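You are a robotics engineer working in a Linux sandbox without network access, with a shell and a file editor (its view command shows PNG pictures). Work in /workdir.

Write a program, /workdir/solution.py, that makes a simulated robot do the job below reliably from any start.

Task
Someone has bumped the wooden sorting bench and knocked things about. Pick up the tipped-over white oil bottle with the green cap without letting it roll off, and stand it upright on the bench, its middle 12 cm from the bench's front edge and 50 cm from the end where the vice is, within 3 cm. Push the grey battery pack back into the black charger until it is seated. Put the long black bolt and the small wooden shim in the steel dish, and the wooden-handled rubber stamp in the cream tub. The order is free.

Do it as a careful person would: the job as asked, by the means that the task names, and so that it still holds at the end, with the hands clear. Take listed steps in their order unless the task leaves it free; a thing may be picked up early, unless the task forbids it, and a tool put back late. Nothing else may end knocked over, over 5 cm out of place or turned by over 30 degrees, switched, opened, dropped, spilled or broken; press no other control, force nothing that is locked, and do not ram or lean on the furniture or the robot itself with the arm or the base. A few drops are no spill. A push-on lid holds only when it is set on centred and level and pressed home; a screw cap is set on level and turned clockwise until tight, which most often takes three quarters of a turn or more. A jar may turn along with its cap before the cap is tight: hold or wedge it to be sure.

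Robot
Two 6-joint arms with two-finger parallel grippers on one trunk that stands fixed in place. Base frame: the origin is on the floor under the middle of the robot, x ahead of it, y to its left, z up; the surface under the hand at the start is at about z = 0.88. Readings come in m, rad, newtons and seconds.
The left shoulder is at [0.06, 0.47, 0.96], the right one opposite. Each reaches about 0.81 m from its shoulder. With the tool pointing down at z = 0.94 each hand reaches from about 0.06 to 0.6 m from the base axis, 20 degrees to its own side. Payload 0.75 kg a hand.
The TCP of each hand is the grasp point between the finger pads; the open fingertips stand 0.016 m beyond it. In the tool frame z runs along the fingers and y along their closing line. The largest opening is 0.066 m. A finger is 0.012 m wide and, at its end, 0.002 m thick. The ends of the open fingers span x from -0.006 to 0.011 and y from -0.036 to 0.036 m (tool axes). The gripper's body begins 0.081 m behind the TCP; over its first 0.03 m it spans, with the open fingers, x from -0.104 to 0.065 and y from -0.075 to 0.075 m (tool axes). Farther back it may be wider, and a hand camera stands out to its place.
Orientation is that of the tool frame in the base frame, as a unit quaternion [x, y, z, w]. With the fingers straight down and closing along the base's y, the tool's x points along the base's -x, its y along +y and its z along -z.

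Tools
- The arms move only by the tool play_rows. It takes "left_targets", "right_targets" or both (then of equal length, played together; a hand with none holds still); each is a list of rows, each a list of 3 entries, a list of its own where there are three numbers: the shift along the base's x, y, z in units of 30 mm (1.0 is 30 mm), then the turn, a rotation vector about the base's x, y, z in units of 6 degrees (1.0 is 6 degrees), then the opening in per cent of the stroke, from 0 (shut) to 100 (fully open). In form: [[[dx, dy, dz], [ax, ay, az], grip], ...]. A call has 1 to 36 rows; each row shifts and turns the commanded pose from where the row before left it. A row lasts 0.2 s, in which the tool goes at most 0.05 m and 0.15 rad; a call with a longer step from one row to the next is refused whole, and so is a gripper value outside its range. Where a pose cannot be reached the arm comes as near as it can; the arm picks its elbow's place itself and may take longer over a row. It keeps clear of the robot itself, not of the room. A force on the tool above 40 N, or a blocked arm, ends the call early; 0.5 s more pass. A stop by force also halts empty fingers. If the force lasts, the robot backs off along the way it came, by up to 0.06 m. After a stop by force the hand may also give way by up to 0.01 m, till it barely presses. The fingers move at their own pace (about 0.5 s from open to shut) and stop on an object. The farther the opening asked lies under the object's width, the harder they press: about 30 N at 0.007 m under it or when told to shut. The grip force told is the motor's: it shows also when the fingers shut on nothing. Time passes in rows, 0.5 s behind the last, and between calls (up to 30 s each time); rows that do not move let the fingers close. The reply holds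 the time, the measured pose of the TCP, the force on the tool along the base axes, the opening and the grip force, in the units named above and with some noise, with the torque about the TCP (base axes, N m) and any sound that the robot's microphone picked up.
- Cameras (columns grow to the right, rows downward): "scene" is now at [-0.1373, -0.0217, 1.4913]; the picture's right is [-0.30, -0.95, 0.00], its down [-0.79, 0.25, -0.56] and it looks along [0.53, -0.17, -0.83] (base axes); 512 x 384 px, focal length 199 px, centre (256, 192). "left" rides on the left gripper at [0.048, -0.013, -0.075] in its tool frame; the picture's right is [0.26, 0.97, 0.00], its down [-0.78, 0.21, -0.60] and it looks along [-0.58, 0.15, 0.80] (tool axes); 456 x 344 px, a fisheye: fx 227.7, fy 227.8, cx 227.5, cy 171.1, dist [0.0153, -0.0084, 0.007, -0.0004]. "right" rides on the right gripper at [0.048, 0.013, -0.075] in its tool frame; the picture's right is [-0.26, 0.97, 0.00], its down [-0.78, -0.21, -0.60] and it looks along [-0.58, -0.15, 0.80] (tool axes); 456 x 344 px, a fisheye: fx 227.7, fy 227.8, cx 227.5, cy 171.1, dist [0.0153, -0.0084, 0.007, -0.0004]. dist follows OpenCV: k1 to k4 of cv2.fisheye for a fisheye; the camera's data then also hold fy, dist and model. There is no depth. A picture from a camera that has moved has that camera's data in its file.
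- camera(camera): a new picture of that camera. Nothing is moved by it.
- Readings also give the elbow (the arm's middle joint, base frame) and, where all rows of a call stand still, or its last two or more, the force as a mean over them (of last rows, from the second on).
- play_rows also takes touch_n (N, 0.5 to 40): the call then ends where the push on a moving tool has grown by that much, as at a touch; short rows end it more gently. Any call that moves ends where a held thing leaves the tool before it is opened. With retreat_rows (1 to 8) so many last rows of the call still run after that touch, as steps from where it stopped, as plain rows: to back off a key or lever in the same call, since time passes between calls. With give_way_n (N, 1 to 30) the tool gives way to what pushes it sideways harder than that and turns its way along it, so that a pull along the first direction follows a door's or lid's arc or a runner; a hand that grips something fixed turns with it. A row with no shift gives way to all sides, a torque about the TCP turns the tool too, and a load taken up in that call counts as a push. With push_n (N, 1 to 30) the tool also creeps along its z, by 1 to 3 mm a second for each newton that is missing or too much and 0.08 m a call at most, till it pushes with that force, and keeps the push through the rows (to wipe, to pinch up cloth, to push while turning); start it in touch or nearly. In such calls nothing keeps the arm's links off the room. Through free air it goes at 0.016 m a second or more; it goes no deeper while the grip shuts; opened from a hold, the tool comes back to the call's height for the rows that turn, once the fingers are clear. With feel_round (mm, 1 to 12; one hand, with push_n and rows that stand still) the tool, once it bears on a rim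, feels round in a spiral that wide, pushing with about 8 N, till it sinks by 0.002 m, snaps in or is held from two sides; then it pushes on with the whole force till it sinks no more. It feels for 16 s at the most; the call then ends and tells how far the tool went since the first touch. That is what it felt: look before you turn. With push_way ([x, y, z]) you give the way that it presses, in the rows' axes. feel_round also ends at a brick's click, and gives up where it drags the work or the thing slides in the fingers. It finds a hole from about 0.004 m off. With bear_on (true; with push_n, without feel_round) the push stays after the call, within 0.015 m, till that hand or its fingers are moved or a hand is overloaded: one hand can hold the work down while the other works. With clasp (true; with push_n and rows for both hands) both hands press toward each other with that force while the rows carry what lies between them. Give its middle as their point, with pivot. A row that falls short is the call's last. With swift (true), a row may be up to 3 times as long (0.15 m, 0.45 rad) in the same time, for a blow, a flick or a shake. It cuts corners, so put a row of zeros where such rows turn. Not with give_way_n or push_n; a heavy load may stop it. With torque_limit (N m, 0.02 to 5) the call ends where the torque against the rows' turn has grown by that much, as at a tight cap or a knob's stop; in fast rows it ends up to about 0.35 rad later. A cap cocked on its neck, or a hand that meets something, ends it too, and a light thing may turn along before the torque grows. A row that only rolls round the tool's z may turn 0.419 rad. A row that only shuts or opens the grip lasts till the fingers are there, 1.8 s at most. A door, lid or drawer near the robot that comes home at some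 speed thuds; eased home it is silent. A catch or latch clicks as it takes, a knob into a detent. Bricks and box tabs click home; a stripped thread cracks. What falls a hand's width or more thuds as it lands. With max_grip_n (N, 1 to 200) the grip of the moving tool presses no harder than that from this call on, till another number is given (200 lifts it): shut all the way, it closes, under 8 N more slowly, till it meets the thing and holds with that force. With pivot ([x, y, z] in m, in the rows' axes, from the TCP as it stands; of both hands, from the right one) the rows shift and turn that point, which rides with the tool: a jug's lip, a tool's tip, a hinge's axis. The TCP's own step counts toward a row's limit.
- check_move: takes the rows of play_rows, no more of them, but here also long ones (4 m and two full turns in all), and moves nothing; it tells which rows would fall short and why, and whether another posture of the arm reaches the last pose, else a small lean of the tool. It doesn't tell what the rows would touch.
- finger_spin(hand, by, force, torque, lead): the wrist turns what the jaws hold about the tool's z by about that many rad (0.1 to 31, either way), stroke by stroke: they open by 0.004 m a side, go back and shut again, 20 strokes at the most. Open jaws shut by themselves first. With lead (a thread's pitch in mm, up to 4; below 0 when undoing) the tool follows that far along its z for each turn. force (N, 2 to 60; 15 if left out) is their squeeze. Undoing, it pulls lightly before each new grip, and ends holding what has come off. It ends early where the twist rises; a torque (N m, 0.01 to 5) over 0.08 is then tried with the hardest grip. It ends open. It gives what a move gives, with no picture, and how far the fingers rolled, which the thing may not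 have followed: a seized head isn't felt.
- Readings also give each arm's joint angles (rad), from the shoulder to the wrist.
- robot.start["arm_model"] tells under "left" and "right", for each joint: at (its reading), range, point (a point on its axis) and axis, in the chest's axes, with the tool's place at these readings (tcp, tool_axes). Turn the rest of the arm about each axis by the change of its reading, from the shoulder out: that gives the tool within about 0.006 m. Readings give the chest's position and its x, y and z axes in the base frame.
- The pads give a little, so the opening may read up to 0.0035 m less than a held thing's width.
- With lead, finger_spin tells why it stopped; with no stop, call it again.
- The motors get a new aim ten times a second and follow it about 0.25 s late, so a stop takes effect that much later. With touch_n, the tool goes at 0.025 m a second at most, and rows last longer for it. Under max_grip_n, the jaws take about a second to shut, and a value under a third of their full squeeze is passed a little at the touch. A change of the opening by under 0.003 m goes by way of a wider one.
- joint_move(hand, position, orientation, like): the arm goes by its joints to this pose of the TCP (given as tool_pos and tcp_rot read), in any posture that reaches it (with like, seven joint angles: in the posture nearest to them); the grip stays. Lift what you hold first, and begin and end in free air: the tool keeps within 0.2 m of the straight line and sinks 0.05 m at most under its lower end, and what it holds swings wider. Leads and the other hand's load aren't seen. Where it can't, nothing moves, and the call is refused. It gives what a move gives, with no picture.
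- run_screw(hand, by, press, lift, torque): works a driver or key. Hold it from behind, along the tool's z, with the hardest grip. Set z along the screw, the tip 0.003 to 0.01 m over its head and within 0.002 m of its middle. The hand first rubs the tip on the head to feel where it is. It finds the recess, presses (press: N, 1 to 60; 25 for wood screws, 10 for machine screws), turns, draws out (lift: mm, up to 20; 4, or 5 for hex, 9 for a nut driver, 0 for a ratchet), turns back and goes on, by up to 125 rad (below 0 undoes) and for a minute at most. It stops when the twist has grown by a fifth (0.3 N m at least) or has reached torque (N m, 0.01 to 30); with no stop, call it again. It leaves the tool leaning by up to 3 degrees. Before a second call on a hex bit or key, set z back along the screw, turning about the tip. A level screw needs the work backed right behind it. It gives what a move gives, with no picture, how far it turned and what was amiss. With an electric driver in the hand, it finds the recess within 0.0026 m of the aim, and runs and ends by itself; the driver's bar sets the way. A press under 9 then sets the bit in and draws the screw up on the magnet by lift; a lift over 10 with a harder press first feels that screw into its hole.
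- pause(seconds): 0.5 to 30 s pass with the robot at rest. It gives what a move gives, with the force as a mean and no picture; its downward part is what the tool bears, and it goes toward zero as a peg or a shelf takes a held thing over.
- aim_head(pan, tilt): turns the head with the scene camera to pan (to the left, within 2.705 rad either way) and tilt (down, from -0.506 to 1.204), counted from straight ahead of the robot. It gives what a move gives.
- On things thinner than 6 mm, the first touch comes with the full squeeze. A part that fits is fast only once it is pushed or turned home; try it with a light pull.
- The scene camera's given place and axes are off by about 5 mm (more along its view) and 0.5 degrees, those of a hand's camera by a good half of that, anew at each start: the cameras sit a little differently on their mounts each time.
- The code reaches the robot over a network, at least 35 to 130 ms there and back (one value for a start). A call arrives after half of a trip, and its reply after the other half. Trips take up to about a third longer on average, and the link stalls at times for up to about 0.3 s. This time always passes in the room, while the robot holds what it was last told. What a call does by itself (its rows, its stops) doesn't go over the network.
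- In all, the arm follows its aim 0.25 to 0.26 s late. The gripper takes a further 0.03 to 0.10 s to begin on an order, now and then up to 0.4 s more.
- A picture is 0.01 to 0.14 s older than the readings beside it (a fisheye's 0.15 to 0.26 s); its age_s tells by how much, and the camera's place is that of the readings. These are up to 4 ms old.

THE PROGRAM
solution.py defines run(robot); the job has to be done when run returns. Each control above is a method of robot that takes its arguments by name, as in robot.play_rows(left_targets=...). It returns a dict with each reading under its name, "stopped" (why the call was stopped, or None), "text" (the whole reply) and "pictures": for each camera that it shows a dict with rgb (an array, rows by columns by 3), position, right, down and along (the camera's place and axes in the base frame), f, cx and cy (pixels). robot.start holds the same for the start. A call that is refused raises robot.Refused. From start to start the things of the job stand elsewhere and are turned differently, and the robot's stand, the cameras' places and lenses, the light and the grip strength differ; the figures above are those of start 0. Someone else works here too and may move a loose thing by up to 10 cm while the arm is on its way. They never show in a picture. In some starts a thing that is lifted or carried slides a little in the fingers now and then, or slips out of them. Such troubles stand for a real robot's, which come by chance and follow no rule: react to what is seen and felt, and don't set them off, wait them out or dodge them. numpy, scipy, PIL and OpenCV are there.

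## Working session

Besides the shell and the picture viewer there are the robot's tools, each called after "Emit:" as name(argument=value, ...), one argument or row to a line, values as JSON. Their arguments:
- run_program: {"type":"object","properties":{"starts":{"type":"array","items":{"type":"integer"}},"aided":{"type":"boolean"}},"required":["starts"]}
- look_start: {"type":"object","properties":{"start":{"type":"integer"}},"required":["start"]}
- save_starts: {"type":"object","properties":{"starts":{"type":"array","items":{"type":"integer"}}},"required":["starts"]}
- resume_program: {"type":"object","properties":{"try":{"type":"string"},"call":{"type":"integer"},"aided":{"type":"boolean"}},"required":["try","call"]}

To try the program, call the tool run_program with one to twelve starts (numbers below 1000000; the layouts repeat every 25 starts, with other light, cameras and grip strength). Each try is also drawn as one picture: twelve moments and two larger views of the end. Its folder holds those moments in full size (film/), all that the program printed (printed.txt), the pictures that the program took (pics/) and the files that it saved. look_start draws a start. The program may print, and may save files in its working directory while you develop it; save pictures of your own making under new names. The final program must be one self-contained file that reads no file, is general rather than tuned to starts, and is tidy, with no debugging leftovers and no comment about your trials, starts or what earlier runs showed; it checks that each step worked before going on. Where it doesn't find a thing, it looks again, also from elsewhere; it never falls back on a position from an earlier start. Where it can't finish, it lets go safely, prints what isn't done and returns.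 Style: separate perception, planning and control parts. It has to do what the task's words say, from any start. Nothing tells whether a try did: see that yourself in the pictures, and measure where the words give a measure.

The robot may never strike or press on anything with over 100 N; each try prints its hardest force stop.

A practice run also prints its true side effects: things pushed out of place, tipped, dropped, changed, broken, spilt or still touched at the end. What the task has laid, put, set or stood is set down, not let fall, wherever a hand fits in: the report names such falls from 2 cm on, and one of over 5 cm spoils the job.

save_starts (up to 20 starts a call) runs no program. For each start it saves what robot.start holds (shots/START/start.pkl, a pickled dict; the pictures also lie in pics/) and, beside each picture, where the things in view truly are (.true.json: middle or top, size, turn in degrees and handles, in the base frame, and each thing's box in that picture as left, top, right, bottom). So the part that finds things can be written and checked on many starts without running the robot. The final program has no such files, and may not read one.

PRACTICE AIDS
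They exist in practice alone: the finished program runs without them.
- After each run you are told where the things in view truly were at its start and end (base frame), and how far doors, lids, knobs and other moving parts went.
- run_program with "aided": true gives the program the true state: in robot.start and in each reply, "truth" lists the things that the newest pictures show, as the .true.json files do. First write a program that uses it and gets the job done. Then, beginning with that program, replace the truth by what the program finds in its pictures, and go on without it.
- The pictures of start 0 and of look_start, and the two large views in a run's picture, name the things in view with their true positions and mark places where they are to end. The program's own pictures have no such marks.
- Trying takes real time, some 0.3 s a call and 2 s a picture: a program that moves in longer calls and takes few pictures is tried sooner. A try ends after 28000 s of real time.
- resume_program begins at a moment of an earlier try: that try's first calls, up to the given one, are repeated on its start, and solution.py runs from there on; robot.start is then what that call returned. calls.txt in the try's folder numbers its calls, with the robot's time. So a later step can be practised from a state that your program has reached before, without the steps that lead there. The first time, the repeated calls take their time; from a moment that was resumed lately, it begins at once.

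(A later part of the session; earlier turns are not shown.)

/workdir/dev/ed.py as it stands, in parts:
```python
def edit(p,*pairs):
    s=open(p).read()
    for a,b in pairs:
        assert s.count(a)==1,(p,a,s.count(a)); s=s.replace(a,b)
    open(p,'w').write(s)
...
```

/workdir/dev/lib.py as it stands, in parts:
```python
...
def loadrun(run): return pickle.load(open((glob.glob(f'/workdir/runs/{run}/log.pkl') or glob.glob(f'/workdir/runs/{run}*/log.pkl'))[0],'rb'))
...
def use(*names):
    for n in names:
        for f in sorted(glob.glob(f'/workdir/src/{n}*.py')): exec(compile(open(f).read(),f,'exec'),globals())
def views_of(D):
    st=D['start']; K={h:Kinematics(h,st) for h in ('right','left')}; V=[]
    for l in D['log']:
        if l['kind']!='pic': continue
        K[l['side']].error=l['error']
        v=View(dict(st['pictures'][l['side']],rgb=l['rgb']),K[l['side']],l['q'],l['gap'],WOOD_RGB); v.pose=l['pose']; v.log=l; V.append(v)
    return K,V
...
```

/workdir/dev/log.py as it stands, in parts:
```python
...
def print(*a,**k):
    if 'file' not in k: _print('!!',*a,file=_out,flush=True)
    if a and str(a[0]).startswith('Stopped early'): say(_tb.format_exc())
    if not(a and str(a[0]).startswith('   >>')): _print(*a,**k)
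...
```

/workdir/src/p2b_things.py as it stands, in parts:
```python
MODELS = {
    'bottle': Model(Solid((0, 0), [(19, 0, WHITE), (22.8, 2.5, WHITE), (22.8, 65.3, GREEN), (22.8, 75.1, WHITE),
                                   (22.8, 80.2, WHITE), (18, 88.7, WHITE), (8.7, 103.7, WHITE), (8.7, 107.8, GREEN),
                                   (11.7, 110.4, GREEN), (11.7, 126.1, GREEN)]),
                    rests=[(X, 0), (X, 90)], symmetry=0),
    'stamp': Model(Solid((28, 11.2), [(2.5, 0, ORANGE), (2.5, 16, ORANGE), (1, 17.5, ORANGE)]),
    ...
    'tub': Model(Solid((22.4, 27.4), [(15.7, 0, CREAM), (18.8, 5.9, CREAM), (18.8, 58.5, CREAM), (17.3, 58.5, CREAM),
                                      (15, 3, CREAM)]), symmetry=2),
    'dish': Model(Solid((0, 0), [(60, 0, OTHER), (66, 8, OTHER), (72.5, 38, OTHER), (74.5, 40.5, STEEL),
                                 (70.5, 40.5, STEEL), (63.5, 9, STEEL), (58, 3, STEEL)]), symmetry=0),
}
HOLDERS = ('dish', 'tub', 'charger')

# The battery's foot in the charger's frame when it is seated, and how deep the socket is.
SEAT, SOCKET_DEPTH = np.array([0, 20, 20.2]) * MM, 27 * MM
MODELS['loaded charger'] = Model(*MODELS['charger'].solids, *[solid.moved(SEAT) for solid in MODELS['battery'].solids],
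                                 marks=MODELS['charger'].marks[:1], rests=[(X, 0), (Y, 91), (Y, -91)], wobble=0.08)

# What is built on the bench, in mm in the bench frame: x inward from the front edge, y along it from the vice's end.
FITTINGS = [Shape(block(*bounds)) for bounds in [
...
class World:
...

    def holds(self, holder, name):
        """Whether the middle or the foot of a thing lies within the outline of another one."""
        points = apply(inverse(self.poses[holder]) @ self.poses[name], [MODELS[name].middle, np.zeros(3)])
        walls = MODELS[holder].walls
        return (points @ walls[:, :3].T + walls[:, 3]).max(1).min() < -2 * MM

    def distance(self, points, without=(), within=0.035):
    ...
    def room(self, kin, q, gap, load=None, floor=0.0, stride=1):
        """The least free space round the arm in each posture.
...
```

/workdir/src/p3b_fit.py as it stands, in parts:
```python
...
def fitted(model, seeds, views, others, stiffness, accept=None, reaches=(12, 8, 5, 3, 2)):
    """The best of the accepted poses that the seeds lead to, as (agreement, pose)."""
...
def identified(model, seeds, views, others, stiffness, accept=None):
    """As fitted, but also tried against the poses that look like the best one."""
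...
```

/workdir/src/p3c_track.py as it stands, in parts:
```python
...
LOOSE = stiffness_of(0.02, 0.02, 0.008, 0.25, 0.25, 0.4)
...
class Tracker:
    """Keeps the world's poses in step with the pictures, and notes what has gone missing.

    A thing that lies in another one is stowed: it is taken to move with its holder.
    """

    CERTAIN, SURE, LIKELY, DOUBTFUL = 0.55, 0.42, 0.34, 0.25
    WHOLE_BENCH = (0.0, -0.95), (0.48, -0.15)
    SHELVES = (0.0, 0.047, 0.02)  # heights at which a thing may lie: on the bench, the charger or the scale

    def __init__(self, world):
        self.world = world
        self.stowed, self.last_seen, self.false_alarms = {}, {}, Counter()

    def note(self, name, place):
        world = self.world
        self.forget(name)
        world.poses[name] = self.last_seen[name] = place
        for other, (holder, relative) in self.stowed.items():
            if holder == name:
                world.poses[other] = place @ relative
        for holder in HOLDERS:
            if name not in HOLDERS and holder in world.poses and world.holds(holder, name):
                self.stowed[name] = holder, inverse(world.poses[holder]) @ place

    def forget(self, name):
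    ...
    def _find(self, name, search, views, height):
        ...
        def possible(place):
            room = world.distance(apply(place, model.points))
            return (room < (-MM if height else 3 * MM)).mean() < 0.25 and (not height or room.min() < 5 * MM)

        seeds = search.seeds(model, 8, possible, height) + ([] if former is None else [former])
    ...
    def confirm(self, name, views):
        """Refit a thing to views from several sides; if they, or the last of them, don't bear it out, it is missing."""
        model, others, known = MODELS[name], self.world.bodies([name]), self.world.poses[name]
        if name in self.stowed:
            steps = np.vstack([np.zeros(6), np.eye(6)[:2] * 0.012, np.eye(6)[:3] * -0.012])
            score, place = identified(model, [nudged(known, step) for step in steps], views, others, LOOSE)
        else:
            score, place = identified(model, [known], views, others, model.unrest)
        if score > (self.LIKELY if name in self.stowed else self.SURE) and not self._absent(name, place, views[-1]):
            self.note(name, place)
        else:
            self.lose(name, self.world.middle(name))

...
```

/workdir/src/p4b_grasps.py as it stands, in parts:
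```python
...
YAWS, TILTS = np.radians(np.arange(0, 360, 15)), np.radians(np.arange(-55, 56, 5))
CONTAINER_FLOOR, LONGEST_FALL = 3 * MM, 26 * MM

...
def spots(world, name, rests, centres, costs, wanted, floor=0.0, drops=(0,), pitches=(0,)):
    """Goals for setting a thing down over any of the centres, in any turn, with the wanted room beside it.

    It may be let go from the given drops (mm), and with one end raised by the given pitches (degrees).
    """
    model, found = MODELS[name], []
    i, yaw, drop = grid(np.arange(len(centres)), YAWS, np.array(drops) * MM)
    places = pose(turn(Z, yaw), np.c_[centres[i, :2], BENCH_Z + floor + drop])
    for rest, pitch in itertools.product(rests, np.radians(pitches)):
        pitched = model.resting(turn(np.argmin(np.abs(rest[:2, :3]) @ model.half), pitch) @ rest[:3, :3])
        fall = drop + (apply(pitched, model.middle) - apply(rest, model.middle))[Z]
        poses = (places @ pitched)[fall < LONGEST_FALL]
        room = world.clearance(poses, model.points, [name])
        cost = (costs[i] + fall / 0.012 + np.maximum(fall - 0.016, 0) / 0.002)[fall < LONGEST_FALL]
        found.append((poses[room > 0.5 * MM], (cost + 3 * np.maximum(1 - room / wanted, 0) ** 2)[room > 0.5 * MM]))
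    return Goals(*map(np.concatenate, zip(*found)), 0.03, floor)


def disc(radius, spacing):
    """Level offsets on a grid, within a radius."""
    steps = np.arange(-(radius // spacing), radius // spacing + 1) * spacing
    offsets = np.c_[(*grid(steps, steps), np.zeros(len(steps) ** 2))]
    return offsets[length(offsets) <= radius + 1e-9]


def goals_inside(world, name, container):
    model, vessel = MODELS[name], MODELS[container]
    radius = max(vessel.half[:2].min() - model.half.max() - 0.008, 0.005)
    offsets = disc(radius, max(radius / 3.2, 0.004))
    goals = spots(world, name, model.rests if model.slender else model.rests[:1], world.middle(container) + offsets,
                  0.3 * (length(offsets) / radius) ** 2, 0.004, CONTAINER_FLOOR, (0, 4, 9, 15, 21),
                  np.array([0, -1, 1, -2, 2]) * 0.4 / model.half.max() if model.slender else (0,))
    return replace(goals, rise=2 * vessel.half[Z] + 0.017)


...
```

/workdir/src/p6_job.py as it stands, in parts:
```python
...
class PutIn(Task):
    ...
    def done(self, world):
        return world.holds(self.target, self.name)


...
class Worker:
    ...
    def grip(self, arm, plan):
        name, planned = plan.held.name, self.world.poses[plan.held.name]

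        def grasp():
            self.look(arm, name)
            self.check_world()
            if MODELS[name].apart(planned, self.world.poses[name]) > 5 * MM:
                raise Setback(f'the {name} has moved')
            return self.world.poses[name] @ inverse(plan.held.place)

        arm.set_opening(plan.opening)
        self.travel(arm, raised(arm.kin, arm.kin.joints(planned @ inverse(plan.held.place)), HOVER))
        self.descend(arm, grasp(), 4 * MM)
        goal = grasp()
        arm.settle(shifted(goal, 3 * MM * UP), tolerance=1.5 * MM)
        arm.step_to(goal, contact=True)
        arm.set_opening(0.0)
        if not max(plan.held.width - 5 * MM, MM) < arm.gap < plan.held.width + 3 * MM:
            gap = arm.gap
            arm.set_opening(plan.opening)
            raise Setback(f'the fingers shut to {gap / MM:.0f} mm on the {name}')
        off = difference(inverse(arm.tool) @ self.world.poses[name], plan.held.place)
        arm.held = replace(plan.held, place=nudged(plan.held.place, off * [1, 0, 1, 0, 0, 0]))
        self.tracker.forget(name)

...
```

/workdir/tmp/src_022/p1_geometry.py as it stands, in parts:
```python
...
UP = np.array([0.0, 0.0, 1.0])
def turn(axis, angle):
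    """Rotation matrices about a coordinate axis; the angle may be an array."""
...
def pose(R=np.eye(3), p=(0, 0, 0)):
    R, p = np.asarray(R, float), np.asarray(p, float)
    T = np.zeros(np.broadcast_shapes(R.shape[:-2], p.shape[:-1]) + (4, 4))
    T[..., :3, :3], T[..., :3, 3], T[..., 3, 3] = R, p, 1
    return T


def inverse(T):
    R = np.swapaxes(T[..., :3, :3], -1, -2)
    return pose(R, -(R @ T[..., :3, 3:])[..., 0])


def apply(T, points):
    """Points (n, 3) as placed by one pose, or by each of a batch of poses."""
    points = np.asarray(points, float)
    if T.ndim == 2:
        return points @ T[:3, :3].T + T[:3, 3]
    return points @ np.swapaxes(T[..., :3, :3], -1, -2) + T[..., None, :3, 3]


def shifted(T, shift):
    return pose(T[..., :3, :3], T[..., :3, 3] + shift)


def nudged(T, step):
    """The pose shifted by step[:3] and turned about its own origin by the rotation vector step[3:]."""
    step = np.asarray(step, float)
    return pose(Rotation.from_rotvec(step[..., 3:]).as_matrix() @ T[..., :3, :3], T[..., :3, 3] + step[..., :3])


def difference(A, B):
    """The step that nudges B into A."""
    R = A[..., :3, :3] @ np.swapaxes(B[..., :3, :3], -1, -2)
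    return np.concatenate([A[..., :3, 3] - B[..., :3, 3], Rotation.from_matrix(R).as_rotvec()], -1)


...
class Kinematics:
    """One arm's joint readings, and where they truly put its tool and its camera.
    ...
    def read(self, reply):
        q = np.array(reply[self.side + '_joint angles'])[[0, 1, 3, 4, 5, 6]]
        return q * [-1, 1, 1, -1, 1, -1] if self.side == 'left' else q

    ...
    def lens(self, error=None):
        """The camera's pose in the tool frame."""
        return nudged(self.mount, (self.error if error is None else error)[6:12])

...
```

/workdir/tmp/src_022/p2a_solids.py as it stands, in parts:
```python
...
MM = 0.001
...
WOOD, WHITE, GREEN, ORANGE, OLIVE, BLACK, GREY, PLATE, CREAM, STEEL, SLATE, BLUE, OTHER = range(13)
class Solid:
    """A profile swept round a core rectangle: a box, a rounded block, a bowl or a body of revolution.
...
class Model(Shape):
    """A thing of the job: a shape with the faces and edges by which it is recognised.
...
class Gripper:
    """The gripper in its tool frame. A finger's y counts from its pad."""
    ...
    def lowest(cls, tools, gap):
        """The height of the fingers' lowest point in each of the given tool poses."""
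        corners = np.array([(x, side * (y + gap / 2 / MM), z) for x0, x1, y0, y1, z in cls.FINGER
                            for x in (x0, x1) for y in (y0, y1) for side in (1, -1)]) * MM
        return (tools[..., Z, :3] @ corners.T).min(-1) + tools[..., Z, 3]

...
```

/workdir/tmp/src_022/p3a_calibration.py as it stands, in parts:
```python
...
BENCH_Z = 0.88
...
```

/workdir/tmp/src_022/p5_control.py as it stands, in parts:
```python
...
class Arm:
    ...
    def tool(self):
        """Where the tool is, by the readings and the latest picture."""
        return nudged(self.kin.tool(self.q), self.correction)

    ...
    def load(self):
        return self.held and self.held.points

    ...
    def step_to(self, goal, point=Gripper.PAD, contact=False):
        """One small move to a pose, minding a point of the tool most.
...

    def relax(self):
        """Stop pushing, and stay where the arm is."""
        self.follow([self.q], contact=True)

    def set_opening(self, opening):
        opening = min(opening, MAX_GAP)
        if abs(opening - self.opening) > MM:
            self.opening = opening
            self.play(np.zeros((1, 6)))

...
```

```bash
cd /workdir; for r in 201 204; do grep -n -B9 -A12 "fingers shut to 0" runs/023_start$r/trace.txt | cut -c1-170; echo; done; cat src/p3b_fit.py
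```

```text
9-[49 t=132] inspect bolt right
10-   look #22 corr [ 0.7 -0.2  0.2  0.2 -2.5 -1.3]
11-   look #23 corr [ 0.6 -0.4  0.4 -0.8 -0.5 -0.5]
12-   confirm bolt 0.3 mm score 0.82
13-[53 t=140] plan
14-   plan bolt right  cost 2.6 tilt 30 43 q2 0.95 0.89 open 27
15-[53 t=140] grip right
16-   look #24 corr [ 0.1 -0.4 -1.  -0.6 -0.5  1.7] bolt 0.4 (0.94)
17-   look #25 corr [ 0.6  0.2 -1.  -0.2 -0.5 -1.3] bolt 0.2 (0.76)
18:!! Starting the step afresh: the fingers shut to 0 mm on the bolt.
19-[65 t=163] free_hands
20-[66 t=166] plan
21-   plan bolt right  cost 2.6 tilt 30 43 q2 0.95 0.89 open 27
22-[66 t=166] inspect dish right
23-   look #26 corr [ 0.3 -0.1 -0.4 -1.3  0.9  1.8]
24-   look #27 corr [ 0.6 -0.5  1.5  2.3 -4.   0.4]
25-   confirm dish 0.6 mm score 0.53
26-[71 t=178] inspect bolt right
27-   look #28 corr [ 0.3 -0.4  0.5 -1.   0.2  0. ] bolt 4.1 (0.72)
28-   look #29 corr [ 0.3 -0.1  0.3  1.1 -1.5 -1. ]
29-   confirm bolt 1.3 mm score 0.81
30-[75 t=187] plan

9-[49 t=139] inspect bolt right
10-   look #22 corr [ 0.2 -0.5  0.1  1.2  1.1  0.4]
11-   look #23 corr [ 0.1 -0.2  0.   0.5  0.   0.2]
12-   confirm bolt 0.5 mm score 0.88
13-[53 t=146] plan
14-   plan bolt right  cost 0.3 tilt 10 10 q2 0.95 0.92 open 27
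15-[53 t=146] grip right
16-   look #24 corr [ 0.2 -0.   0.4  0.3 -1.1 -1.1] bolt 0.2 (0.87)
17-   look #25 corr [-0.4 -0.4 -0.   0.3  2.1  1.2] bolt 0.1 (0.91)
18:!! Starting the step afresh: the fingers shut to 0 mm on the bolt.
19-[62 t=162] free_hands
20-[63 t=165] plan
21-   plan bolt right  cost 0.3 tilt 10 10 q2 0.95 0.92 open 27
22-[63 t=165] inspect dish right
23-   look #26 corr [-0.6  0.3 -0.4 -0.3 -1.1  0.8]
24-   look #27 corr [ 0.  -0.3 -0.9 -0.6  1.   0.1]
25-   confirm dish 0.5 mm score 0.62
26-[68 t=174] inspect bolt right
27-   look #28 corr [-0.1 -0.1  0.1  0.5 -0.4  0. ]
28-   look #29 corr [ 0.2  0.   0.3  2.2  1.  -0.2]
29-   confirm bolt 5.0 mm score 0.87
30-[72 t=183] plan

# ======================================================================================
# Perception: finding the things
# ======================================================================================


def unhidden(points, eye, bodies):
    """Which points the eye sees past the given (shape, pose) bodies."""
    ways, far, seen = unit(eye - points), length(eye - points), np.ones(len(points), bool)
    for shape, place in bodies:
        middle, radius = apply(place, shape.middle), length(shape.half)
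        along = ((middle - points) * ways).sum(-1)
        near = np.flatnonzero(seen & (length(points + np.clip(along, 0, far)[:, None] * ways - middle) < radius))
        if len(near):
            steps = along[near, None] + np.arange(-radius, radius, max(2.5 * MM, radius / 30))
            sight = points[near, None] + steps[..., None] * ways[near, None]
            between = (steps > 2 * MM) & (steps < far[near, None])
            seen[near] = ~(between & (shape.distance(apply(inverse(place), sight)) < -0.4 * MM)).any(1)
    return seen


def shown(view, points, bodies):
    visible = (sample(view.clear, view.project(points)) > 0) & (points[:, Z] > BENCH_Z - 2 * MM)
    visible[visible] = unhidden(points[visible], view.position, bodies)
    return visible


@dataclass
class Outline:
    """Pieces of a model's edges in one view: where, which way across them, and the materials before and behind."""
    points: np.ndarray
    across: np.ndarray
    pixels: np.ndarray
    materials: np.ndarray

    @classmethod
    def of(cls, model, place, view, others):
        sight = unit(apply(inverse(place), view.position) - model.edge_points)
        facing = np.einsum('eij,ej->ei', model.edge_normals, sight)
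        rim = (facing[:, 0] > 0) != (facing[:, 1] > 0)
        pick = np.flatnonzero(rim | (model.edge_marked & (facing.min(1) > 0.2)))
        rim, sight, facing, materials = rim[pick], sight[pick], facing[pick], model.edge_materials[pick]
        across = np.cross(model.edge_ways[pick], sight)
        outward = np.where(rim[:, None], model.edge_normals[pick].sum(1), np.diff(model.edge_inward[pick], axis=1)[:, 0])
        across *= np.sign((across * outward).sum(-1))[:, None]
        materials[rim, 0], materials[rim, 1] = materials[rim, facing[rim].argmax(1)], OTHER
        points = apply(place, model.edge_points[pick])
        pixels = length(across) / length(points - view.position) * view.focal[0]
        keep = shown(view, points, [(model, place)] + others) & (pixels > 0.2)
        return cls(points[keep], unit(across[keep]) @ place[:3, :3].T, np.minimum(pixels[keep], 5), materials[keep])

    def measure(self, view, reach):
        """How far across each piece the picture's edge lies, how marked it is (0 to 1), and a pixel's size."""
        pixel = length(self.points - view.position) / view.focal[0]
        half = int(np.clip(reach / pixel.mean(), 2, 24)) + 4
        steps = np.arange(-half, half + 1)
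        spots = view.project(self.points[:, None] + (steps * pixel[:, None])[..., None] * self.across[:, None])
        rgb = sample(view.levelled, spots)
        contrast = length(rgb[:, 2:] - rgb[:, :-2])[:, 2:-2]
        sharp = contrast / (contrast + 10 + 0.08 * length(rgb[:, 3:-3]))
        likeness = view.likeness(spots[:, :, None], self.materials[:, None])
        change = likeness[..., 0] - likeness[..., 1]
        before, behind = change[:, :-6] + change[:, 1:-5], change[:, 5:-1] + change[:, 6:]
        same = (self.materials[:, :1] == self.materials[:, 1:]) | (self.materials[:, :1] == OTHER)
        fitting = np.where(same, 0.4, 0.2 * likeness[:, 1:-5, 0] + 0.8 * np.clip((before - behind) / 2, 0, 1))
        clear = sample(view.clear, spots) > 0
        crest = (contrast[:, 1:-1] >= contrast[:, :-2]) & (contrast[:, 1:-1] > contrast[:, 2:])
        marked = (sharp * (0.05 + fitting) * clear[:, :-6] * clear[:, 6:])[:, 1:-1] * crest
        best = np.argmax(marked * np.exp(-0.5 * (steps[4:-4] / (half - 3)) ** 2), 1)
        rows = np.arange(len(best))
        fine = np.clip(peak(contrast[rows, best + np.arange(3)[:, None]]), -0.5, 0.5)
        return (steps[4:-4][best] + fine) * pixel, marked[rows, best], pixel


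def refine(model, place, views, others, stiffness, reaches):
    """Move a model onto its edges in the views. stiffness (6 x 6) ties its middle and axes to the given pose."""
    centred = pose(p=model.middle)
    first = place = place @ centred
    for reach in reaches:
        slopes, misses, spreads, weights = [], [], [], []
        for view in views:
            outline = Outline.of(model, place @ inverse(centred), view, others)
            if len(outline.points) > 3:
                miss, marked, pixel = outline.measure(view, reach)
                weight = np.minimum(marked / 0.35, 1) ** 2 * outline.pixels
                slopes.append(np.c_[outline.across, np.cross(outline.points - place[:3, 3], outline.across)])
                misses.append(miss), spreads.append(0.5 * pixel + 0.25 * MM)
                weights.append(weight * min(0.1, 25 / outline.pixels.sum()))
        if not slopes:
            break
        slope, miss, spread, weight = map(np.concatenate, (slopes, misses, spreads, weights))
        step, offset = np.zeros(6), difference(place, first)
        for tolerance in np.linspace(reach / 2, reach / 8, 4):
            trust = weight / spread ** 2 / (1 + ((miss - slope @ step) / np.maximum(tolerance, spread)) ** 2) ** 2
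            step = np.linalg.solve((slope.T * trust) @ slope + stiffness, (slope.T * trust) @ miss - stiffness @ offset)
        place = nudged(place, step)
    return place @ inverse(centred)


def visible_faces(model, place, view, others, most=250):
    """Points, materials and sizes in pixels of the model's faces that the view shows, and their share of its front."""
    sight = apply(inverse(place), view.position) - model.face_points
    size = model.face_areas * (model.face_normals * sight).sum(-1) / length(sight) ** 3 * view.focal[0] ** 2
    pick = np.flatnonzero((size > 0) & (model.face_materials != OTHER))
    stride = len(pick) // most + 1
    pick = pick[::stride]
    points = apply(place, model.face_points[pick])
    front = unhidden(points, view.position, [(model, place)])
    keep = front & shown(view, points, others)
    size = size[pick] * stride
    return points[keep], model.face_materials[pick[keep]], size[keep], size[keep].sum() / (size[front].sum() + 1e-9)


def sight_value(model, place, view, others):
    """How much a view tells about a thing at this place: about 1 for the whole of it from 0.2 m."""
    far = length(apply(place, model.middle) - view.position)
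    return visible_faces(model, place, view, others, 60)[3] ** 1.5 * min(1.5, (0.2 / far) ** 1.5)


def agreement(model, place, views, others):
    """How well the views bear out a thing at this place, by its colours and its edges on every side, from 0 to 1."""
    colours, sides = np.zeros((2, OTHER)), np.zeros((2, 6))
    for view in views:
        points, materials, size, share = visible_faces(model, place, view, others)
        outline = Outline.of(model, place, view, others)
        if share < 0.1 or len(outline.points) < 4:
            continue
        likeness = view.likeness(view.project(points), materials)
        colours += [np.bincount(materials, part, OTHER) for part in (likeness * size, size)]
        miss, marked, pixel = outline.measure(view, 2 * MM)
        support = np.clip(marked / 0.24 - 0.35, 0, 1) * np.exp(-0.5 * (miss / (pixel + 0.7 * MM)) ** 2)
        side = np.argmax(outline.across @ np.c_[place[:3, :3], -place[:3, :3]], 1)
        sides += [np.bincount(side, part, 6) for part in (support * outline.pixels, outline.pixels)]
    if not colours[1].any():
        return 0.0
    colour, edges = (np.exp(np.average(np.log((found + 0.1 * sought + 1e-9) / (1.1 * sought + 1e-9)), weights=sought ** 0.5))
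                     for found, sought in (colours, sides))
    return float(np.sqrt(colour) * edges)


class Search:
    """Proposes poses for things from the colours that the views agree on, in cells above a part of the bench."""

    CELL, LEVELS = 4 * MM, np.array([4, 11, 19, 28, 38, 50, 64, 85, 112]) * MM
    BORDER = 0.09

    def __init__(self, views, bench, low, high):
        self.bench = bench
        self.x, self.y = (np.arange(a - self.BORDER, b + self.BORDER, self.CELL) for a, b in zip(low, high))
        cells = apply(bench, self._cells(self.x, self.y)).astype(np.float32)
        self.colours, self.weights = [], []
        for view in views:
            pixels = view.project(cells)
            self.colours.append(view.colours(pixels))
            self.weights.append(sample(view.clear, pixels) / np.float32(0.02 + ((cells - view.position) ** 2).sum(-1)))
        self.total = sum(self.weights) + 2

    def _cells(self, x, y):
        return np.stack(np.broadcast_arrays(x[:, None], y, self.LEVELS[:, None, None]), -1)

    def _template(self, model, place):
        """Weights for the cells round a thing: positive in it, negative in a shell about it."""
        side = np.arange(-22, 23) * self.CELL
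        points = apply(inverse(place), self._cells(side, side))
        distance = model.distance(points)
        if model.hollow:
            rim = np.abs(points[..., Z] - 2 * model.half[Z] + 4 * MM) < 7 * MM
            distance = np.where(rim, (points @ model.walls[:, :3].T + model.walls[:, 3]).max(-1), FAR)
        inside, shell = distance < 0.7 * MM, (distance > 4 * MM) & (distance < 14 * MM)
        return inside / max(inside.sum(), 1) - 0.8 * shell / shell.sum()

    def seeds(self, model, count, free, height):
        """The likeliest poses of a model that lies at a height over the bench, among those that free accepts."""
        table = PALETTE.table[[m for m in set(model.face_materials) if m != OTHER]].max(0) / np.float32(255)
        volume = sum(table[colours] * weights for colours, weights in zip(self.colours, self.weights)) / self.total
        shape = [cv2.getOptimalDFTSize(n) for n in volume.shape[1:]]
        spectrum = fft.rfft2(np.float32(volume ** 2), shape)
        first = round(self.BORDER / self.CELL)
        found = []
        for rest in model.rests:
            upright = abs(rest[Z, Z]) > 0.99
            span = 2 * np.pi / (model.symmetry or np.inf) if upright else 2 * np.pi
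            for yaw in np.arange(0, span + 1e-9, min(np.pi / 9, 0.012 / model.half.max())):
                place = pose(turn(Z, yaw), height * UP) @ rest
                kernel = fft.rfft2(np.float32(self._template(model, place)), shape)
                score = np.roll(fft.irfft2((spectrum * kernel.conj()).sum(0), shape), 22, (0, 1))
                score = score[first:len(self.x) - first, first:len(self.y) - first]
                for i, j in np.argwhere((score == cv2.dilate(score, np.ones((11, 11)))) & (score > 0.5 * score.max())):
                    found.append((score[i, j], self.bench @ shifted(place, [self.x[first + i], self.y[first + j], 0])))
        seeds = []
        for score, place in sorted(found, key=lambda pair: -pair[0]):
            if all(model.apart(place, seed) > 0.4 * model.half.max() for seed in seeds) and free(place):
                seeds.append(place)
                if len(seeds) == count:
                    break
        return seeds


def best_views(model, place, views, others, count):
    values = np.array([sight_value(model, place, view, others) for view in views])
    return [views[i] for i in np.argsort(-values)[:count] if values[i] > 0.02]


def fitted(model, seeds, views, others, stiffness, accept=None, reaches=(12, 8, 5, 3, 2)):
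    """The best of the accepted poses that the seeds lead to, as (agreement, pose)."""
    results = [(0.0, None)]
    for seed in seeds:
        chosen = best_views(model, seed, views, others, 7)
        place = refine(model, seed, chosen, others, stiffness, np.array(reaches) * MM)
        if accept is None or accept(place):
            results.append((agreement(model, place, chosen, others), place))
    return max(results, key=lambda result: result[0])


def lookalikes(model, place):
    """Poses that a fit could have mistaken for this one: slid a little, turned round, or lying on another side."""
    middle, low = apply(place, model.middle), apply(place, model.hull)[:, Z].min()
    longest = place[:3, np.argmax(model.half * (np.abs(place[Z, :3]) < 0.7))]
    ways = [longest, -longest] + ([np.cross(UP, longest), np.cross(longest, UP)] if np.ptp(model.half[:2]) < 0.01 else [])
    poses = [shifted(place, 0.018 * way * [1, 1, 0]) for way in ways]
    for rest in model.rests:
        heading = np.arctan2(*(place[:3, :3] @ rest[:3, :3].T)[[Y, X], X])
        turned = [pose(turn(Z, heading + k * np.pi / 2), [*middle[:2], low if low > BENCH_Z + 0.012 else BENCH_Z]) @ rest for k in range(4)]
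        poses += [other for other in turned if np.abs(model.distance(apply(inverse(place) @ other, model.hull))).max() < 0.015]
    distinct = [place]
    for other in poses:
        if all(model.apart(other, known) > 0.01 for known in distinct):
            distinct.append(other)
    return distinct[1:]


def identified(model, seeds, views, others, stiffness, accept=None):
    """As fitted, but also tried against the poses that look like the best one."""
    best = fitted(model, seeds, views, others, stiffness, accept)
    for _ in range(3):
        rival = fitted(model, lookalikes(model, best[1]), views, others, stiffness, accept) if best[0] else best
        if rival[0] < best[0] + 0.005:
            break
        best = rival
    return best
```

```bash
cd /workdir; cat > dev/t_bolt.py <<'EOF'
exec(open('/workdir/dev/lib.py').read()); use('p0','p1','p2','p3','p4')
for run in sorted(sum([glob.glob(f'runs/{r}*/log.pkl') for r in sys.argv[1:]],[])):
    D=pickle.load(open(run,'rb')); K={h:Kinematics(h,D['start']) for h in ('right','left')}; last=None; L=D['log']
    for i,l in enumerate(L):
        if l['kind']=='pic': K[l['side']].error=l['error']; last=l
        elif l['k'].get('contact') and not l['held'] and last.get('focus')=='bolt':
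            k=K[l['side']]; corr=difference(last['pose']@inverse(k.lens()),k.tool(last['q'])); T=nudged(k.tool(l['q']),corr); G=nudged(k.tool(l['path'][-1]),corr); b=last['poses']['bolt']
            nxt=[m for m in L[i+1:] if m['kind']=='follow'][0]; tb=[t for t in last['truth'] if t['name']=='roller bolt'][0]
            print(run[5:17],l['side'],'q2 %.2f tilt %.0f'%(l['q'][2],np.degrees(np.arccos(-T[2,2]))),'tips want %.1f got %.1f'%((Gripper.lowest(G,.027)-.88)*1e3,(Gripper.lowest(T,.027)-.88)*1e3),'bolt in tool',(apply(inverse(T)@b,np.array([0,0,.024]))*1e3).round(1),'dz est-true %.1f'%((apply(b,MODELS['bolt'].middle)[2]-tb['centre'][2])*1e3),'F',l['reply'][l['side']+'_wrist_force'],'HELD %.1f'%(nxt['reply'][l['side']+'_finger_gap']*1e3) if nxt['held'] else 'MISS')
EOF
python3 dev/t_bolt.py 023 022 021 020 018 017 016
```

```text
016_start14/ right q2 0.94 tilt 10 tips want -0.0 got 1.1 bolt in tool [-4.6  0.5 14.9] dz est-true 0.2 F [-13.5, -15.6, -4.7] HELD 3.8
016_start16/ right q2 1.33 tilt 25 tips want -0.1 got -0.4 bolt in tool [-7.7 -0.6  7.3] dz est-true 0.4 F [-0.4, -0.4, -2.1] HELD 4.2
016_start18/ right q2 0.95 tilt 30 tips want -0.0 got -0.6 bolt in tool [-0.1 -0.2 10.8] dz est-true 0.0 F [-4.6, -8.0, -3.0] HELD 4.1
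017_start20/ right q2 0.94 tilt 20 tips want -0.1 got -0.6 bolt in tool [10.7 -0.9 15. ] dz est-true 0.1 F [-7.7, -11.8, -3.9] HELD 3.8
017_start22/ right q2 0.92 tilt 30 tips want -0.0 got 1.0 bolt in tool [-0.3 -0.2 12.3] dz est-true 0.2 F [-0.6, -3.1, -2.5] HELD 4.1
017_start23/ right q2 1.35 tilt 20 tips want -0.1 got -0.2 bolt in tool [ 1.2 -0.2 12. ] dz est-true 0.1 F [-2.6, -8.2, -3.7] HELD 4.0
017_start24/ right q2 1.42 tilt 30 tips want -0.1 got -0.5 bolt in tool [ 0.1 -1.2 10.8] dz est-true 0.2 F [-0.5, -2.3, -1.4] HELD 4.0
020_start104 right q2 1.34 tilt 20 tips want -0.0 got -1.3 bolt in tool [ 2.6 -0.2 11.1] dz est-true 0.2 F [-2.0, -4.9, -3.9] HELD 4.4
020_start110 right q2 0.95 tilt 30 tips want -0.0 got 1.3 bolt in tool [-0.3 -0.3 12.7] dz est-true 0.2 F [-9.1, -16.9, -4.4] HELD 3.8
020_start29/ right q2 0.93 tilt 10 tips want -0.1 got 2.5 bolt in tool [ 2.  -1.1 14.3] dz est-true 0.4 F [8.8, 9.7, 2.8] HELD 4.3
020_start54/ right q2 0.94 tilt 10 tips want -0.0 got -0.1 bolt in tool [-5.  -0.1 14.1] dz est-true -0.2 F [0.0, 1.0, -1.5] HELD 4.1
020_start79/ right q2 0.94 tilt 10 tips want 0.0 got -0.8 bolt in tool [-5.2  0.1 12.9] dz est-true 0.4 F [-4.1, -4.4, -2.9] HELD 4.3
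020_start85/ right q2 0.97 tilt 30 tips want -0.0 got -0.2 bolt in tool [-0.1  0.8 11.2] dz est-true 0.1 F [7.7, 14.6, 0.8] HELD 3.7
021_start104 right q2 1.33 tilt 20 tips want -0.1 got -0.6 bolt in tool [ 1.1 -0.5 11.5] dz est-true 0.1 F [1.3, 1.6, -0.4] HELD 3.7
021_start54/ right q2 0.95 tilt 10 tips want -0.0 got -0.4 bolt in tool [ 1.8  0.9 11.7] dz est-true 0.0 F [-4.2, -5.8, -3.4] HELD 4.1
021_start79/ right q2 0.95 tilt 10 tips want -0.1 got 0.2 bolt in tool [ 2.   0.8 12.2] dz est-true 0.2 F [-5.2, -5.2, -3.6] HELD 4.0
021_start85/ right q2 0.89 tilt 25 tips want -0.0 got 0.1 bolt in tool [-0.3 -0.3 11.4] dz est-true 0.2 F [-5.6, -9.1, -4.7] HELD 3.9
022_start129 right q2 0.95 tilt 10 tips want -0.1 got 0.9 bolt in tool [-5.5  0.7 14.8] dz est-true 0.3 F [0.9, 0.7, -0.7] HELD 3.8
022_start135 right q2 0.96 tilt 30 tips want -0.1 got 0.1 bolt in tool [-0.5 -0.4 11.2] dz est-true 0.3 F [-4.0, -7.1, -3.5] HELD 4.0
022_start154 right q2 0.94 tilt 10 tips want -0.0 got 0.3 bolt in tool [-5.4  0.4 14.2] dz est-true 0.3 F [-4.0, -4.4, -3.1] HELD 4.1
022_start160 right q2 0.83 tilt 20 tips want -0.0 got 0.1 bolt in tool [ 9.3  0.6 15. ] dz est-true 0.3 F [-3.3, -5.6, -2.7] HELD 4.2
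022_start54/ right q2 0.94 tilt 10 tips want -0.0 got -1.3 bolt in tool [-4.8 -0.3 12.7] dz est-true -0.0 F [-7.3, -8.7, -3.8] HELD 4.1
023_start200 right q2 1.33 tilt 20 tips want -0.1 got 0.1 bolt in tool [-3.1  0.  15.9] dz est-true 0.1 F [2.2, 4.8, 1.5] HELD 4.0
023_start201 right q2 0.95 tilt 30 tips want -0.0 got 4.6 bolt in tool [-3.   0.8 14.9] dz est-true 0.2 F [-10.8, -17.4, -2.5] MISS
023_start201 right q2 0.99 tilt 30 tips want -0.1 got -0.2 bolt in tool [-0.1 -0.6 11.2] dz est-true 0.1 F [-4.8, -7.9, -3.6] HELD 4.2
023_start202 right q2 0.94 tilt 30 tips want -0.0 got 1.8 bolt in tool [-1.  -0.1 12.9] dz est-true 0.2 F [-3.6, -4.3, -1.7] HELD 3.8
023_start203 left q2 1.50 tilt 26 tips want -0.1 got 0.4 bolt in tool [-7.6 -0.2  8. ] dz est-true 0.5 F [-0.5, 1.1, -2.4] HELD 4.1
023_start205 left q2 0.97 tilt 21 tips want -0.2 got 1.6 bolt in tool [ 6.9  1.5 14. ] dz est-true 0.1 F [9.5, -12.5, 3.7] HELD 4.1
023_start206 left q2 1.11 tilt 25 tips want -0.0 got 1.4 bolt in tool [ 0.5 -0.  13.2] dz est-true 0.3 F [3.9, -4.6, 0.1] HELD 4.5
023_start207 right q2 0.99 tilt 5 tips want -0.1 got 0.6 bolt in tool [11.9  0.9 13.2] dz est-true 0.2 F [-12.3, -13.7, -6.2] HELD 3.8
023_start208 right q2 0.82 tilt 20 tips want -0.0 got 2.1 bolt in tool [-2.5 -0.7 17.3] dz est-true 0.5 F [-13.6, -20.8, -4.9] HELD 3.8
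023_start210 right q2 0.81 tilt 20 tips want 0.0 got 1.7 bolt in tool [-3.9 -0.  17.7] dz est-true 0.3 F [-12.2, -19.0, -5.2] HELD 4.1
```

```bash
cd /workdir; cp -r src tmp/src_023; python3 - <<'EOF'
exec(open('dev/ed.py').read())
edit('src/p5_control.py',("""    def relax(self):""","""    def sink_to(self, goal):
        \"\"\"Come down the last bit to a pose, aiming a little deeper while friction holds the arm above it.\"\"\"
        deeper = 0.0
        for _ in range(3):
            self.step_to(shifted(goal, -deeper * UP), contact=True)
            short = (self.tool - goal)[Z, 3]
            if short < 1.2 * MM:
                return
            deeper += min(short, 3.5 * MM)

    def relax(self):"""))
edit('src/p6_job.py',("""        arm.step_to(goal, contact=True)
        arm.set_opening(0.0)""","""        arm.sink_to(goal)
        arm.set_opening(0.0)"""))
edit('src/p2b_things.py',("(70.5, 40.5, STEEL), (63.5, 9, STEEL), (58, 3, STEEL)]), symmetry=0),","(70.5, 40.5, STEEL), (64.6, 14, STEEL)]), symmetry=0),"),
("(15, 3, CREAM)]), symmetry=2)","(15, 4, CREAM)]), symmetry=2)"))
EOF
cat > dev/t_dish.py <<'EOF'
exec(open('/workdir/dev/lib.py').read()); use('p0','p1','p2','p3','p4')
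base=[(60, 0, OTHER), (66, 8, OTHER), (72.5, 38, OTHER), (74.5, 40.5, STEEL),(70.5, 40.5, STEEL)]
M={'old':[(63.5, 9, STEEL), (58, 3, STEEL)],'flat':[(64.6,14,STEEL)],'62':[(66,20,STEEL),(61,14,STEEL)],'58':[(66,20,STEEL),(58,14,STEEL)]}
M={k:Model(Solid((0,0),base+v),symmetry=0) for k,v in M.items()}
for run in sys.argv[1:]:
    D=loadrun(run); P=[l for l in D['log'] if l['kind']=='pic']; K,V=views_of(dict(D,log=P[20:22])); T=P[21]['poses']['dish']; tr=[t for t in P[21]['truth'] if 'dish' in t['name']]
    if not tr: continue
    s=run
    for k,m in M.items():
        sc,p=fitted(m,[T],V,[],m.unrest); s+=' | %s %.2f %s'%(k,sc,((apply(p,m.middle)-tr[0]['centre'])*1e3).round(1))
    print(s)
EOF
python3 dev/t_dish.py 023_start200 023_start201 023_start202 023_start203 023_start205 023_start206 023_start207 023_start208 023_start210
```

```text
023_start200 | old 0.54 [-3.2  1.6  1.1] | flat 0.54 [-3.2  1.5  1. ] | 62 0.54 [-3.3  1.6  1. ] | 58 0.53 [-3.2  1.5  1.1]
023_start201 | old 0.54 [-0.2  0.1  1. ] | flat 0.54 [-0.2  0.2  0.9] | 62 0.55 [-0.1  0.2  1. ] | 58 0.55 [-0.2  0.1  1. ]
023_start202 | old 0.58 [-1.5  2.5  1. ] | flat 0.58 [-1.4  2.5  1. ] | 62 0.58 [-1.4  2.5  1.1] | 58 0.58 [-1.4  2.5  1.1]
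023_start203 | old 0.52 [ 1.8 -5.1  1.3] | flat 0.52 [ 1.8 -5.   1.2] | 62 0.52 [ 1.7 -5.   1.3] | 58 0.52 [ 1.8 -5.   1.2]
023_start205 | old 0.53 [1.7 0.6 1. ] | flat 0.51 [1.7 0.6 1. ] | 62 0.52 [1.8 0.6 1. ] | 58 0.52 [1.8 0.6 1. ]
023_start206 | old 0.41 [-2.2 -0.1  1.6] | flat 0.40 [-0.6 -1.7  1.4] | 62 0.43 [-2.2 -0.5  1.5] | 58 0.42 [-2.2 -0.5  1.5]
023_start207 | old 0.58 [-2.4 -2.7 -0.1] | flat 0.60 [-2.4 -2.6 -0.1] | 62 0.58 [-2.5 -2.5 -0.1] | 58 0.58 [-2.5 -2.5 -0.1]
023_start208 | old 0.62 [-2.2 -1.8  1.3] | flat 0.62 [-2.3 -1.8  1.2] | 62 0.62 [-2.4 -1.9  1. ] | 58 0.62 [-2.4 -1.9  1. ]
023_start210 | old 0.61 [-2.1  4.2  0.8] | flat 0.58 [-2.1  4.3  0.8] | 62 0.60 [-2.1  4.3  0.8] | 58 0.60 [-2.1  4.3  0.8]
```

```bash
cd /workdir; python3 - <<'EOF'
exec(open('dev/ed.py').read())
edit('src/p2b_things.py',("(70.5, 40.5, STEEL), (64.6, 14, STEEL)]), symmetry=0),","(70.5, 40.5, STEEL), (66, 20, STEEL), (61, 14, STEEL)]), symmetry=0),"),
("""HOLDERS = ('dish', 'tub', 'charger')

# The battery's foot in the charger's frame when it is seated, and how deep the socket is.
SEAT, SOCKET_DEPTH = np.array([0, 20, 20.2]) * MM, 27 * MM
""","""
# The battery's foot in the charger's frame when it is seated, and how deep the socket is.
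SEAT, SOCKET_DEPTH = np.array([0, 20, 20.2]) * MM, 27 * MM
# The things that hold others, and how high their floors are.
FLOORS = {'dish': 14 * MM, 'tub': 4 * MM, 'charger': SEAT[Z]}
"""),
("""    def holds(self, holder, name):
        \"\"\"Whether the middle or the foot of a thing lies within the outline of another one.\"\"\"
        points = apply(inverse(self.poses[holder]) @ self.poses[name], [MODELS[name].middle, np.zeros(3)])
        walls = MODELS[holder].walls
        return (points @ walls[:, :3].T + walls[:, 3]).max(1).min() < -2 * MM
""","""    def holder(self, name, place):
        \"\"\"The holder within whose outline the middle or the foot of a thing lies at this place, or None.\"\"\"
        for holder in FLOORS:
            if holder in self.poses and name not in FLOORS:
                points = apply(inverse(self.poses[holder]) @ place, [MODELS[name].middle, np.zeros(3)])
                walls = MODELS[holder].walls
                if (points @ walls[:, :3].T + walls[:, 3]).max(1).min() < -2 * MM:
                    return holder
        return None
"""))
edit('src/p4b_grasps.py',("CONTAINER_FLOOR, LONGEST_FALL = 3 * MM, 26 * MM","LONGEST_FALL = 18 * MM"),
("0.004, CONTAINER_FLOOR, (0, 4, 9, 15, 21),","0.004, FLOORS[container], (0, 4, 8, 12, 16),"),
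("cost = (costs[i] + fall / 0.012 + np.maximum(fall - 0.016, 0) / 0.002)[fall < LONGEST_FALL]","cost = (costs[i] + fall / 0.008)[fall < LONGEST_FALL]"),
("return replace(goals, rise=2 * vessel.half[Z] + 0.017)","return replace(goals, rise=2 * vessel.half[Z] - FLOORS[container] + 0.022)"))
edit('src/p6_job.py',("return world.holds(self.target, self.name)","return world.holder(self.name, world.poses[self.name]) == self.target"))
edit('src/p3c_track.py',("""        for holder in HOLDERS:
            if name not in HOLDERS and holder in world.poses and world.holds(holder, name):
                self.stowed[name] = holder, inverse(world.poses[holder]) @ place
""","""        holder = world.holder(name, place)
        if holder:
            self.stowed[name] = holder, inverse(world.poses[holder]) @ place
"""),
("SHELVES = (0.0, 0.047, 0.02)  # heights at which a thing may lie: on the bench, the charger or the scale","SHELVES = (0.0, 0.017, 0.047)  # heights at which a thing may lie: on the bench, the dish or the scale, the charger"),
("""            return (room < (-MM if height else 3 * MM)).mean() < 0.25 and (not height or room.min() < 5 * MM)
""","""            borne = not height or room.min() < 5 * MM or world.holder(name, place)
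            return borne and (room < (-MM if height else 3 * MM)).mean() < 0.25
"""),
("""            steps = np.vstack([np.zeros(6), np.eye(6)[:2] * 0.012, np.eye(6)[:3] * -0.012])
            score, place = identified(model, [nudged(known, step) for step in steps], views, others, LOOSE)
""","""            floor = BENCH_Z + FLOORS[self.stowed[name][0]]
            starts = [known] + [other for other in turned_over(model, known, floor) if model.slender and same_line(model, other, known)]
            seeds = [shifted(start, step) for start in starts for step in disc(0.012, 0.012)]
            score, place = identified(model, seeds, views, others, LOOSE,
                                      lambda place: apply(place, model.hull)[:, Z].min() > floor - 6 * MM)
"""))
EOF
grep -n "HOLDERS\|\.holds(\|def disc" src/*.py dev/log.py
```

```text
src/p4b_grasps.py:237:def disc(radius, spacing):
```

```bash
cd /workdir; python3 - <<'EOF'
exec(open('dev/ed.py').read())
edit('src/p3c_track.py',("""            floor = BENCH_Z + FLOORS[self.stowed[name][0]]
            starts = [known] + [other for other in turned_over(model, known, floor) if model.slender and same_line(model, other, known)]
            seeds = [shifted(start, step) for start in starts for step in disc(0.012, 0.012)]
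            score, place = identified(model, seeds, views, others, LOOSE,
                                      lambda place: apply(place, model.hull)[:, Z].min() > floor - 6 * MM)
""","""            floor = BENCH_Z + FLOORS[self.stowed[name][0]]
            middle, heading = apply(known, model.middle), np.arctan2(*known[[Y, X], np.argmax(model.half)])
            starts = [known] + [pose(turn(Z, heading - np.arctan2(*rest[[Y, X], np.argmax(model.half)])), [*middle[:2], floor]) @ rest
                                for rest in model.rests if model.slender]
            seeds = [shifted(start, step) for start in starts for step in disc(0.012, 0.012)]
            score, place = identified(model, seeds, views, others, LOOSE,
                                      lambda place: apply(place, model.hull)[:, Z].min() > floor - 6 * MM)
"""))
edit('src/p3b_fit.py',("""        turned = [pose(turn(Z, heading + k * np.pi / 2), [*middle[:2], low if low > BENCH_Z + 0.012 else BENCH_Z]) @ rest for k in range(4)]
""","""        turned = pose(turn(Z, heading + np.arange(4) * np.pi / 2), [*middle[:2], low if low > BENCH_Z + 0.009 else BENCH_Z]) @ rest
"""))
s=open('src/p4b_grasps.py').read(); i=s.index('def disc('); j=s.index('def goals_inside'); d=s[i:j]; open('src/p4b_grasps.py','w').write(s[:i]+s[j:])
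print(d)
open('tmp/disc.txt','w').write(d)
EOF
sed -n 1,110p src/p1_geometry.py
```

```text
def disc(radius, spacing):
    """Level offsets on a grid, within a radius."""
    steps = np.arange(-(radius // spacing), radius // spacing + 1) * spacing
    offsets = np.c_[(*grid(steps, steps), np.zeros(len(steps) ** 2))]
    return offsets[length(offsets) <= radius + 1e-9]



# ======================================================================================
# Geometry
# ======================================================================================

X, Y, Z = 0, 1, 2
UP = np.array([0.0, 0.0, 1.0])


def turn(axis, angle):
    """Rotation matrices about a coordinate axis; the angle may be an array."""
    i, j = (axis + 1) % 3, (axis + 2) % 3
    R = np.zeros(np.shape(angle) + (3, 3))
    R[..., axis, axis] = 1
    R[..., i, i] = R[..., j, j] = np.cos(angle)
    R[..., j, i] = np.sin(angle)
    R[..., i, j] = -np.sin(angle)
    return R


def pose(R=np.eye(3), p=(0, 0, 0)):
    R, p = np.asarray(R, float), np.asarray(p, float)
    T = np.zeros(np.broadcast_shapes(R.shape[:-2], p.shape[:-1]) + (4, 4))
    T[..., :3, :3], T[..., :3, 3], T[..., 3, 3] = R, p, 1
    return T


def inverse(T):
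    R = np.swapaxes(T[..., :3, :3], -1, -2)
    return pose(R, -(R @ T[..., :3, 3:])[..., 0])


def apply(T, points):
    """Points (n, 3) as placed by one pose, or by each of a batch of poses."""
    points = np.asarray(points, float)
    if T.ndim == 2:
        return points @ T[:3, :3].T + T[:3, 3]
    return points @ np.swapaxes(T[..., :3, :3], -1, -2) + T[..., None, :3, 3]


def shifted(T, shift):
    return pose(T[..., :3, :3], T[..., :3, 3] + shift)


def nudged(T, step):
    """The pose shifted by step[:3] and turned about its own origin by the rotation vector step[3:]."""
    step = np.asarray(step, float)
    return pose(Rotation.from_rotvec(step[..., 3:]).as_matrix() @ T[..., :3, :3], T[..., :3, 3] + step[..., :3])


def difference(A, B):
    """The step that nudges B into A."""
    R = A[..., :3, :3] @ np.swapaxes(B[..., :3, :3], -1, -2)
    return np.concatenate([A[..., :3, 3] - B[..., :3, 3], Rotation.from_matrix(R).as_rotvec()], -1)


def length(v):
    return np.linalg.norm(v, axis=-1)


def unit(v):
    return v / (length(v)[..., None] + 1e-12)


def attitude(heading, tilt, roll=0.0):
    """Tool axes for fingers that point down, leant outward by tilt and sideways by roll."""
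    return turn(Z, heading) @ turn(Y, np.pi - np.asarray(tilt)) @ turn(X, roll)


def grid(*axes):
    """Every combination of the given values, as one flat array for each axis."""
    return [a.ravel() for a in np.meshgrid(*axes, indexing='ij')]


def sample(image, pixels, blend=cv2.INTER_LINEAR):
    """Image values at the given pixels; zero outside the picture."""
    flat = np.asarray(pixels, np.float32).reshape(-1, 2)
    padded = np.pad(flat, ((0, -len(flat) % 1024 or 1024 * (len(flat) == 0)), (0, 0))).reshape(-1, 1024, 2)
    values = cv2.remap(image, padded, None, blend)
    return values.reshape((-1,) + image.shape[2:])[:len(flat)].reshape(pixels.shape[:-1] + image.shape[2:])


class Kinematics:
    """One arm's joint readings, and where they truly put its tool and its camera.

    error holds what calibration finds: six joint offsets, then a nudge of the camera on its mount,
    then a nudge of the shoulder.
    """

    LOW = np.array([-3.05, -1.81, 0.20, -3.05, -1.83, -3.05])
    HIGH = np.array([3.05, 1.22, 3.10, 3.05, 2.19, 3.05])
    UPPER_ARM, FOREARM, HAND = np.array([0.06, 0, 0.3]), 0.3, 0.2
    ERROR_SPREAD = np.array([0.04, 0.02, 0.02, 0.06, 0.03, 0.06] + [0.003] * 3 + [0.005] * 3
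                            + [0.003] * 3 + [0.005] * 3)

    def __init__(self, side, start):
        self.side = side
        self.sign = 1 if side == 'left' else -1
        self.shoulder = np.array([0.06, 0.47 * self.sign, 0.96])
        self.error = np.zeros(18)
        self.mount = inverse(self.nominal(self.read(start))) @ given_pose(start['pictures'][side])

    def read(self, reply):
        q = np.array(reply[self.side + '_joint angles'])[[0, 1, 3, 4, 5, 6]]
        return q * [-1, 1, 1, -1, 1, -1] if self.side == 'left' else q

    def links(self, q):
        """Elbow, wrist and tool pose, counted from the shoulder."""
        R = turn(Z, q[..., 0]) @ turn(Y, q[..., 1])
        elbow = R @ self.UPPER_ARM
        R = R @ turn(Y, q[..., 2])
```

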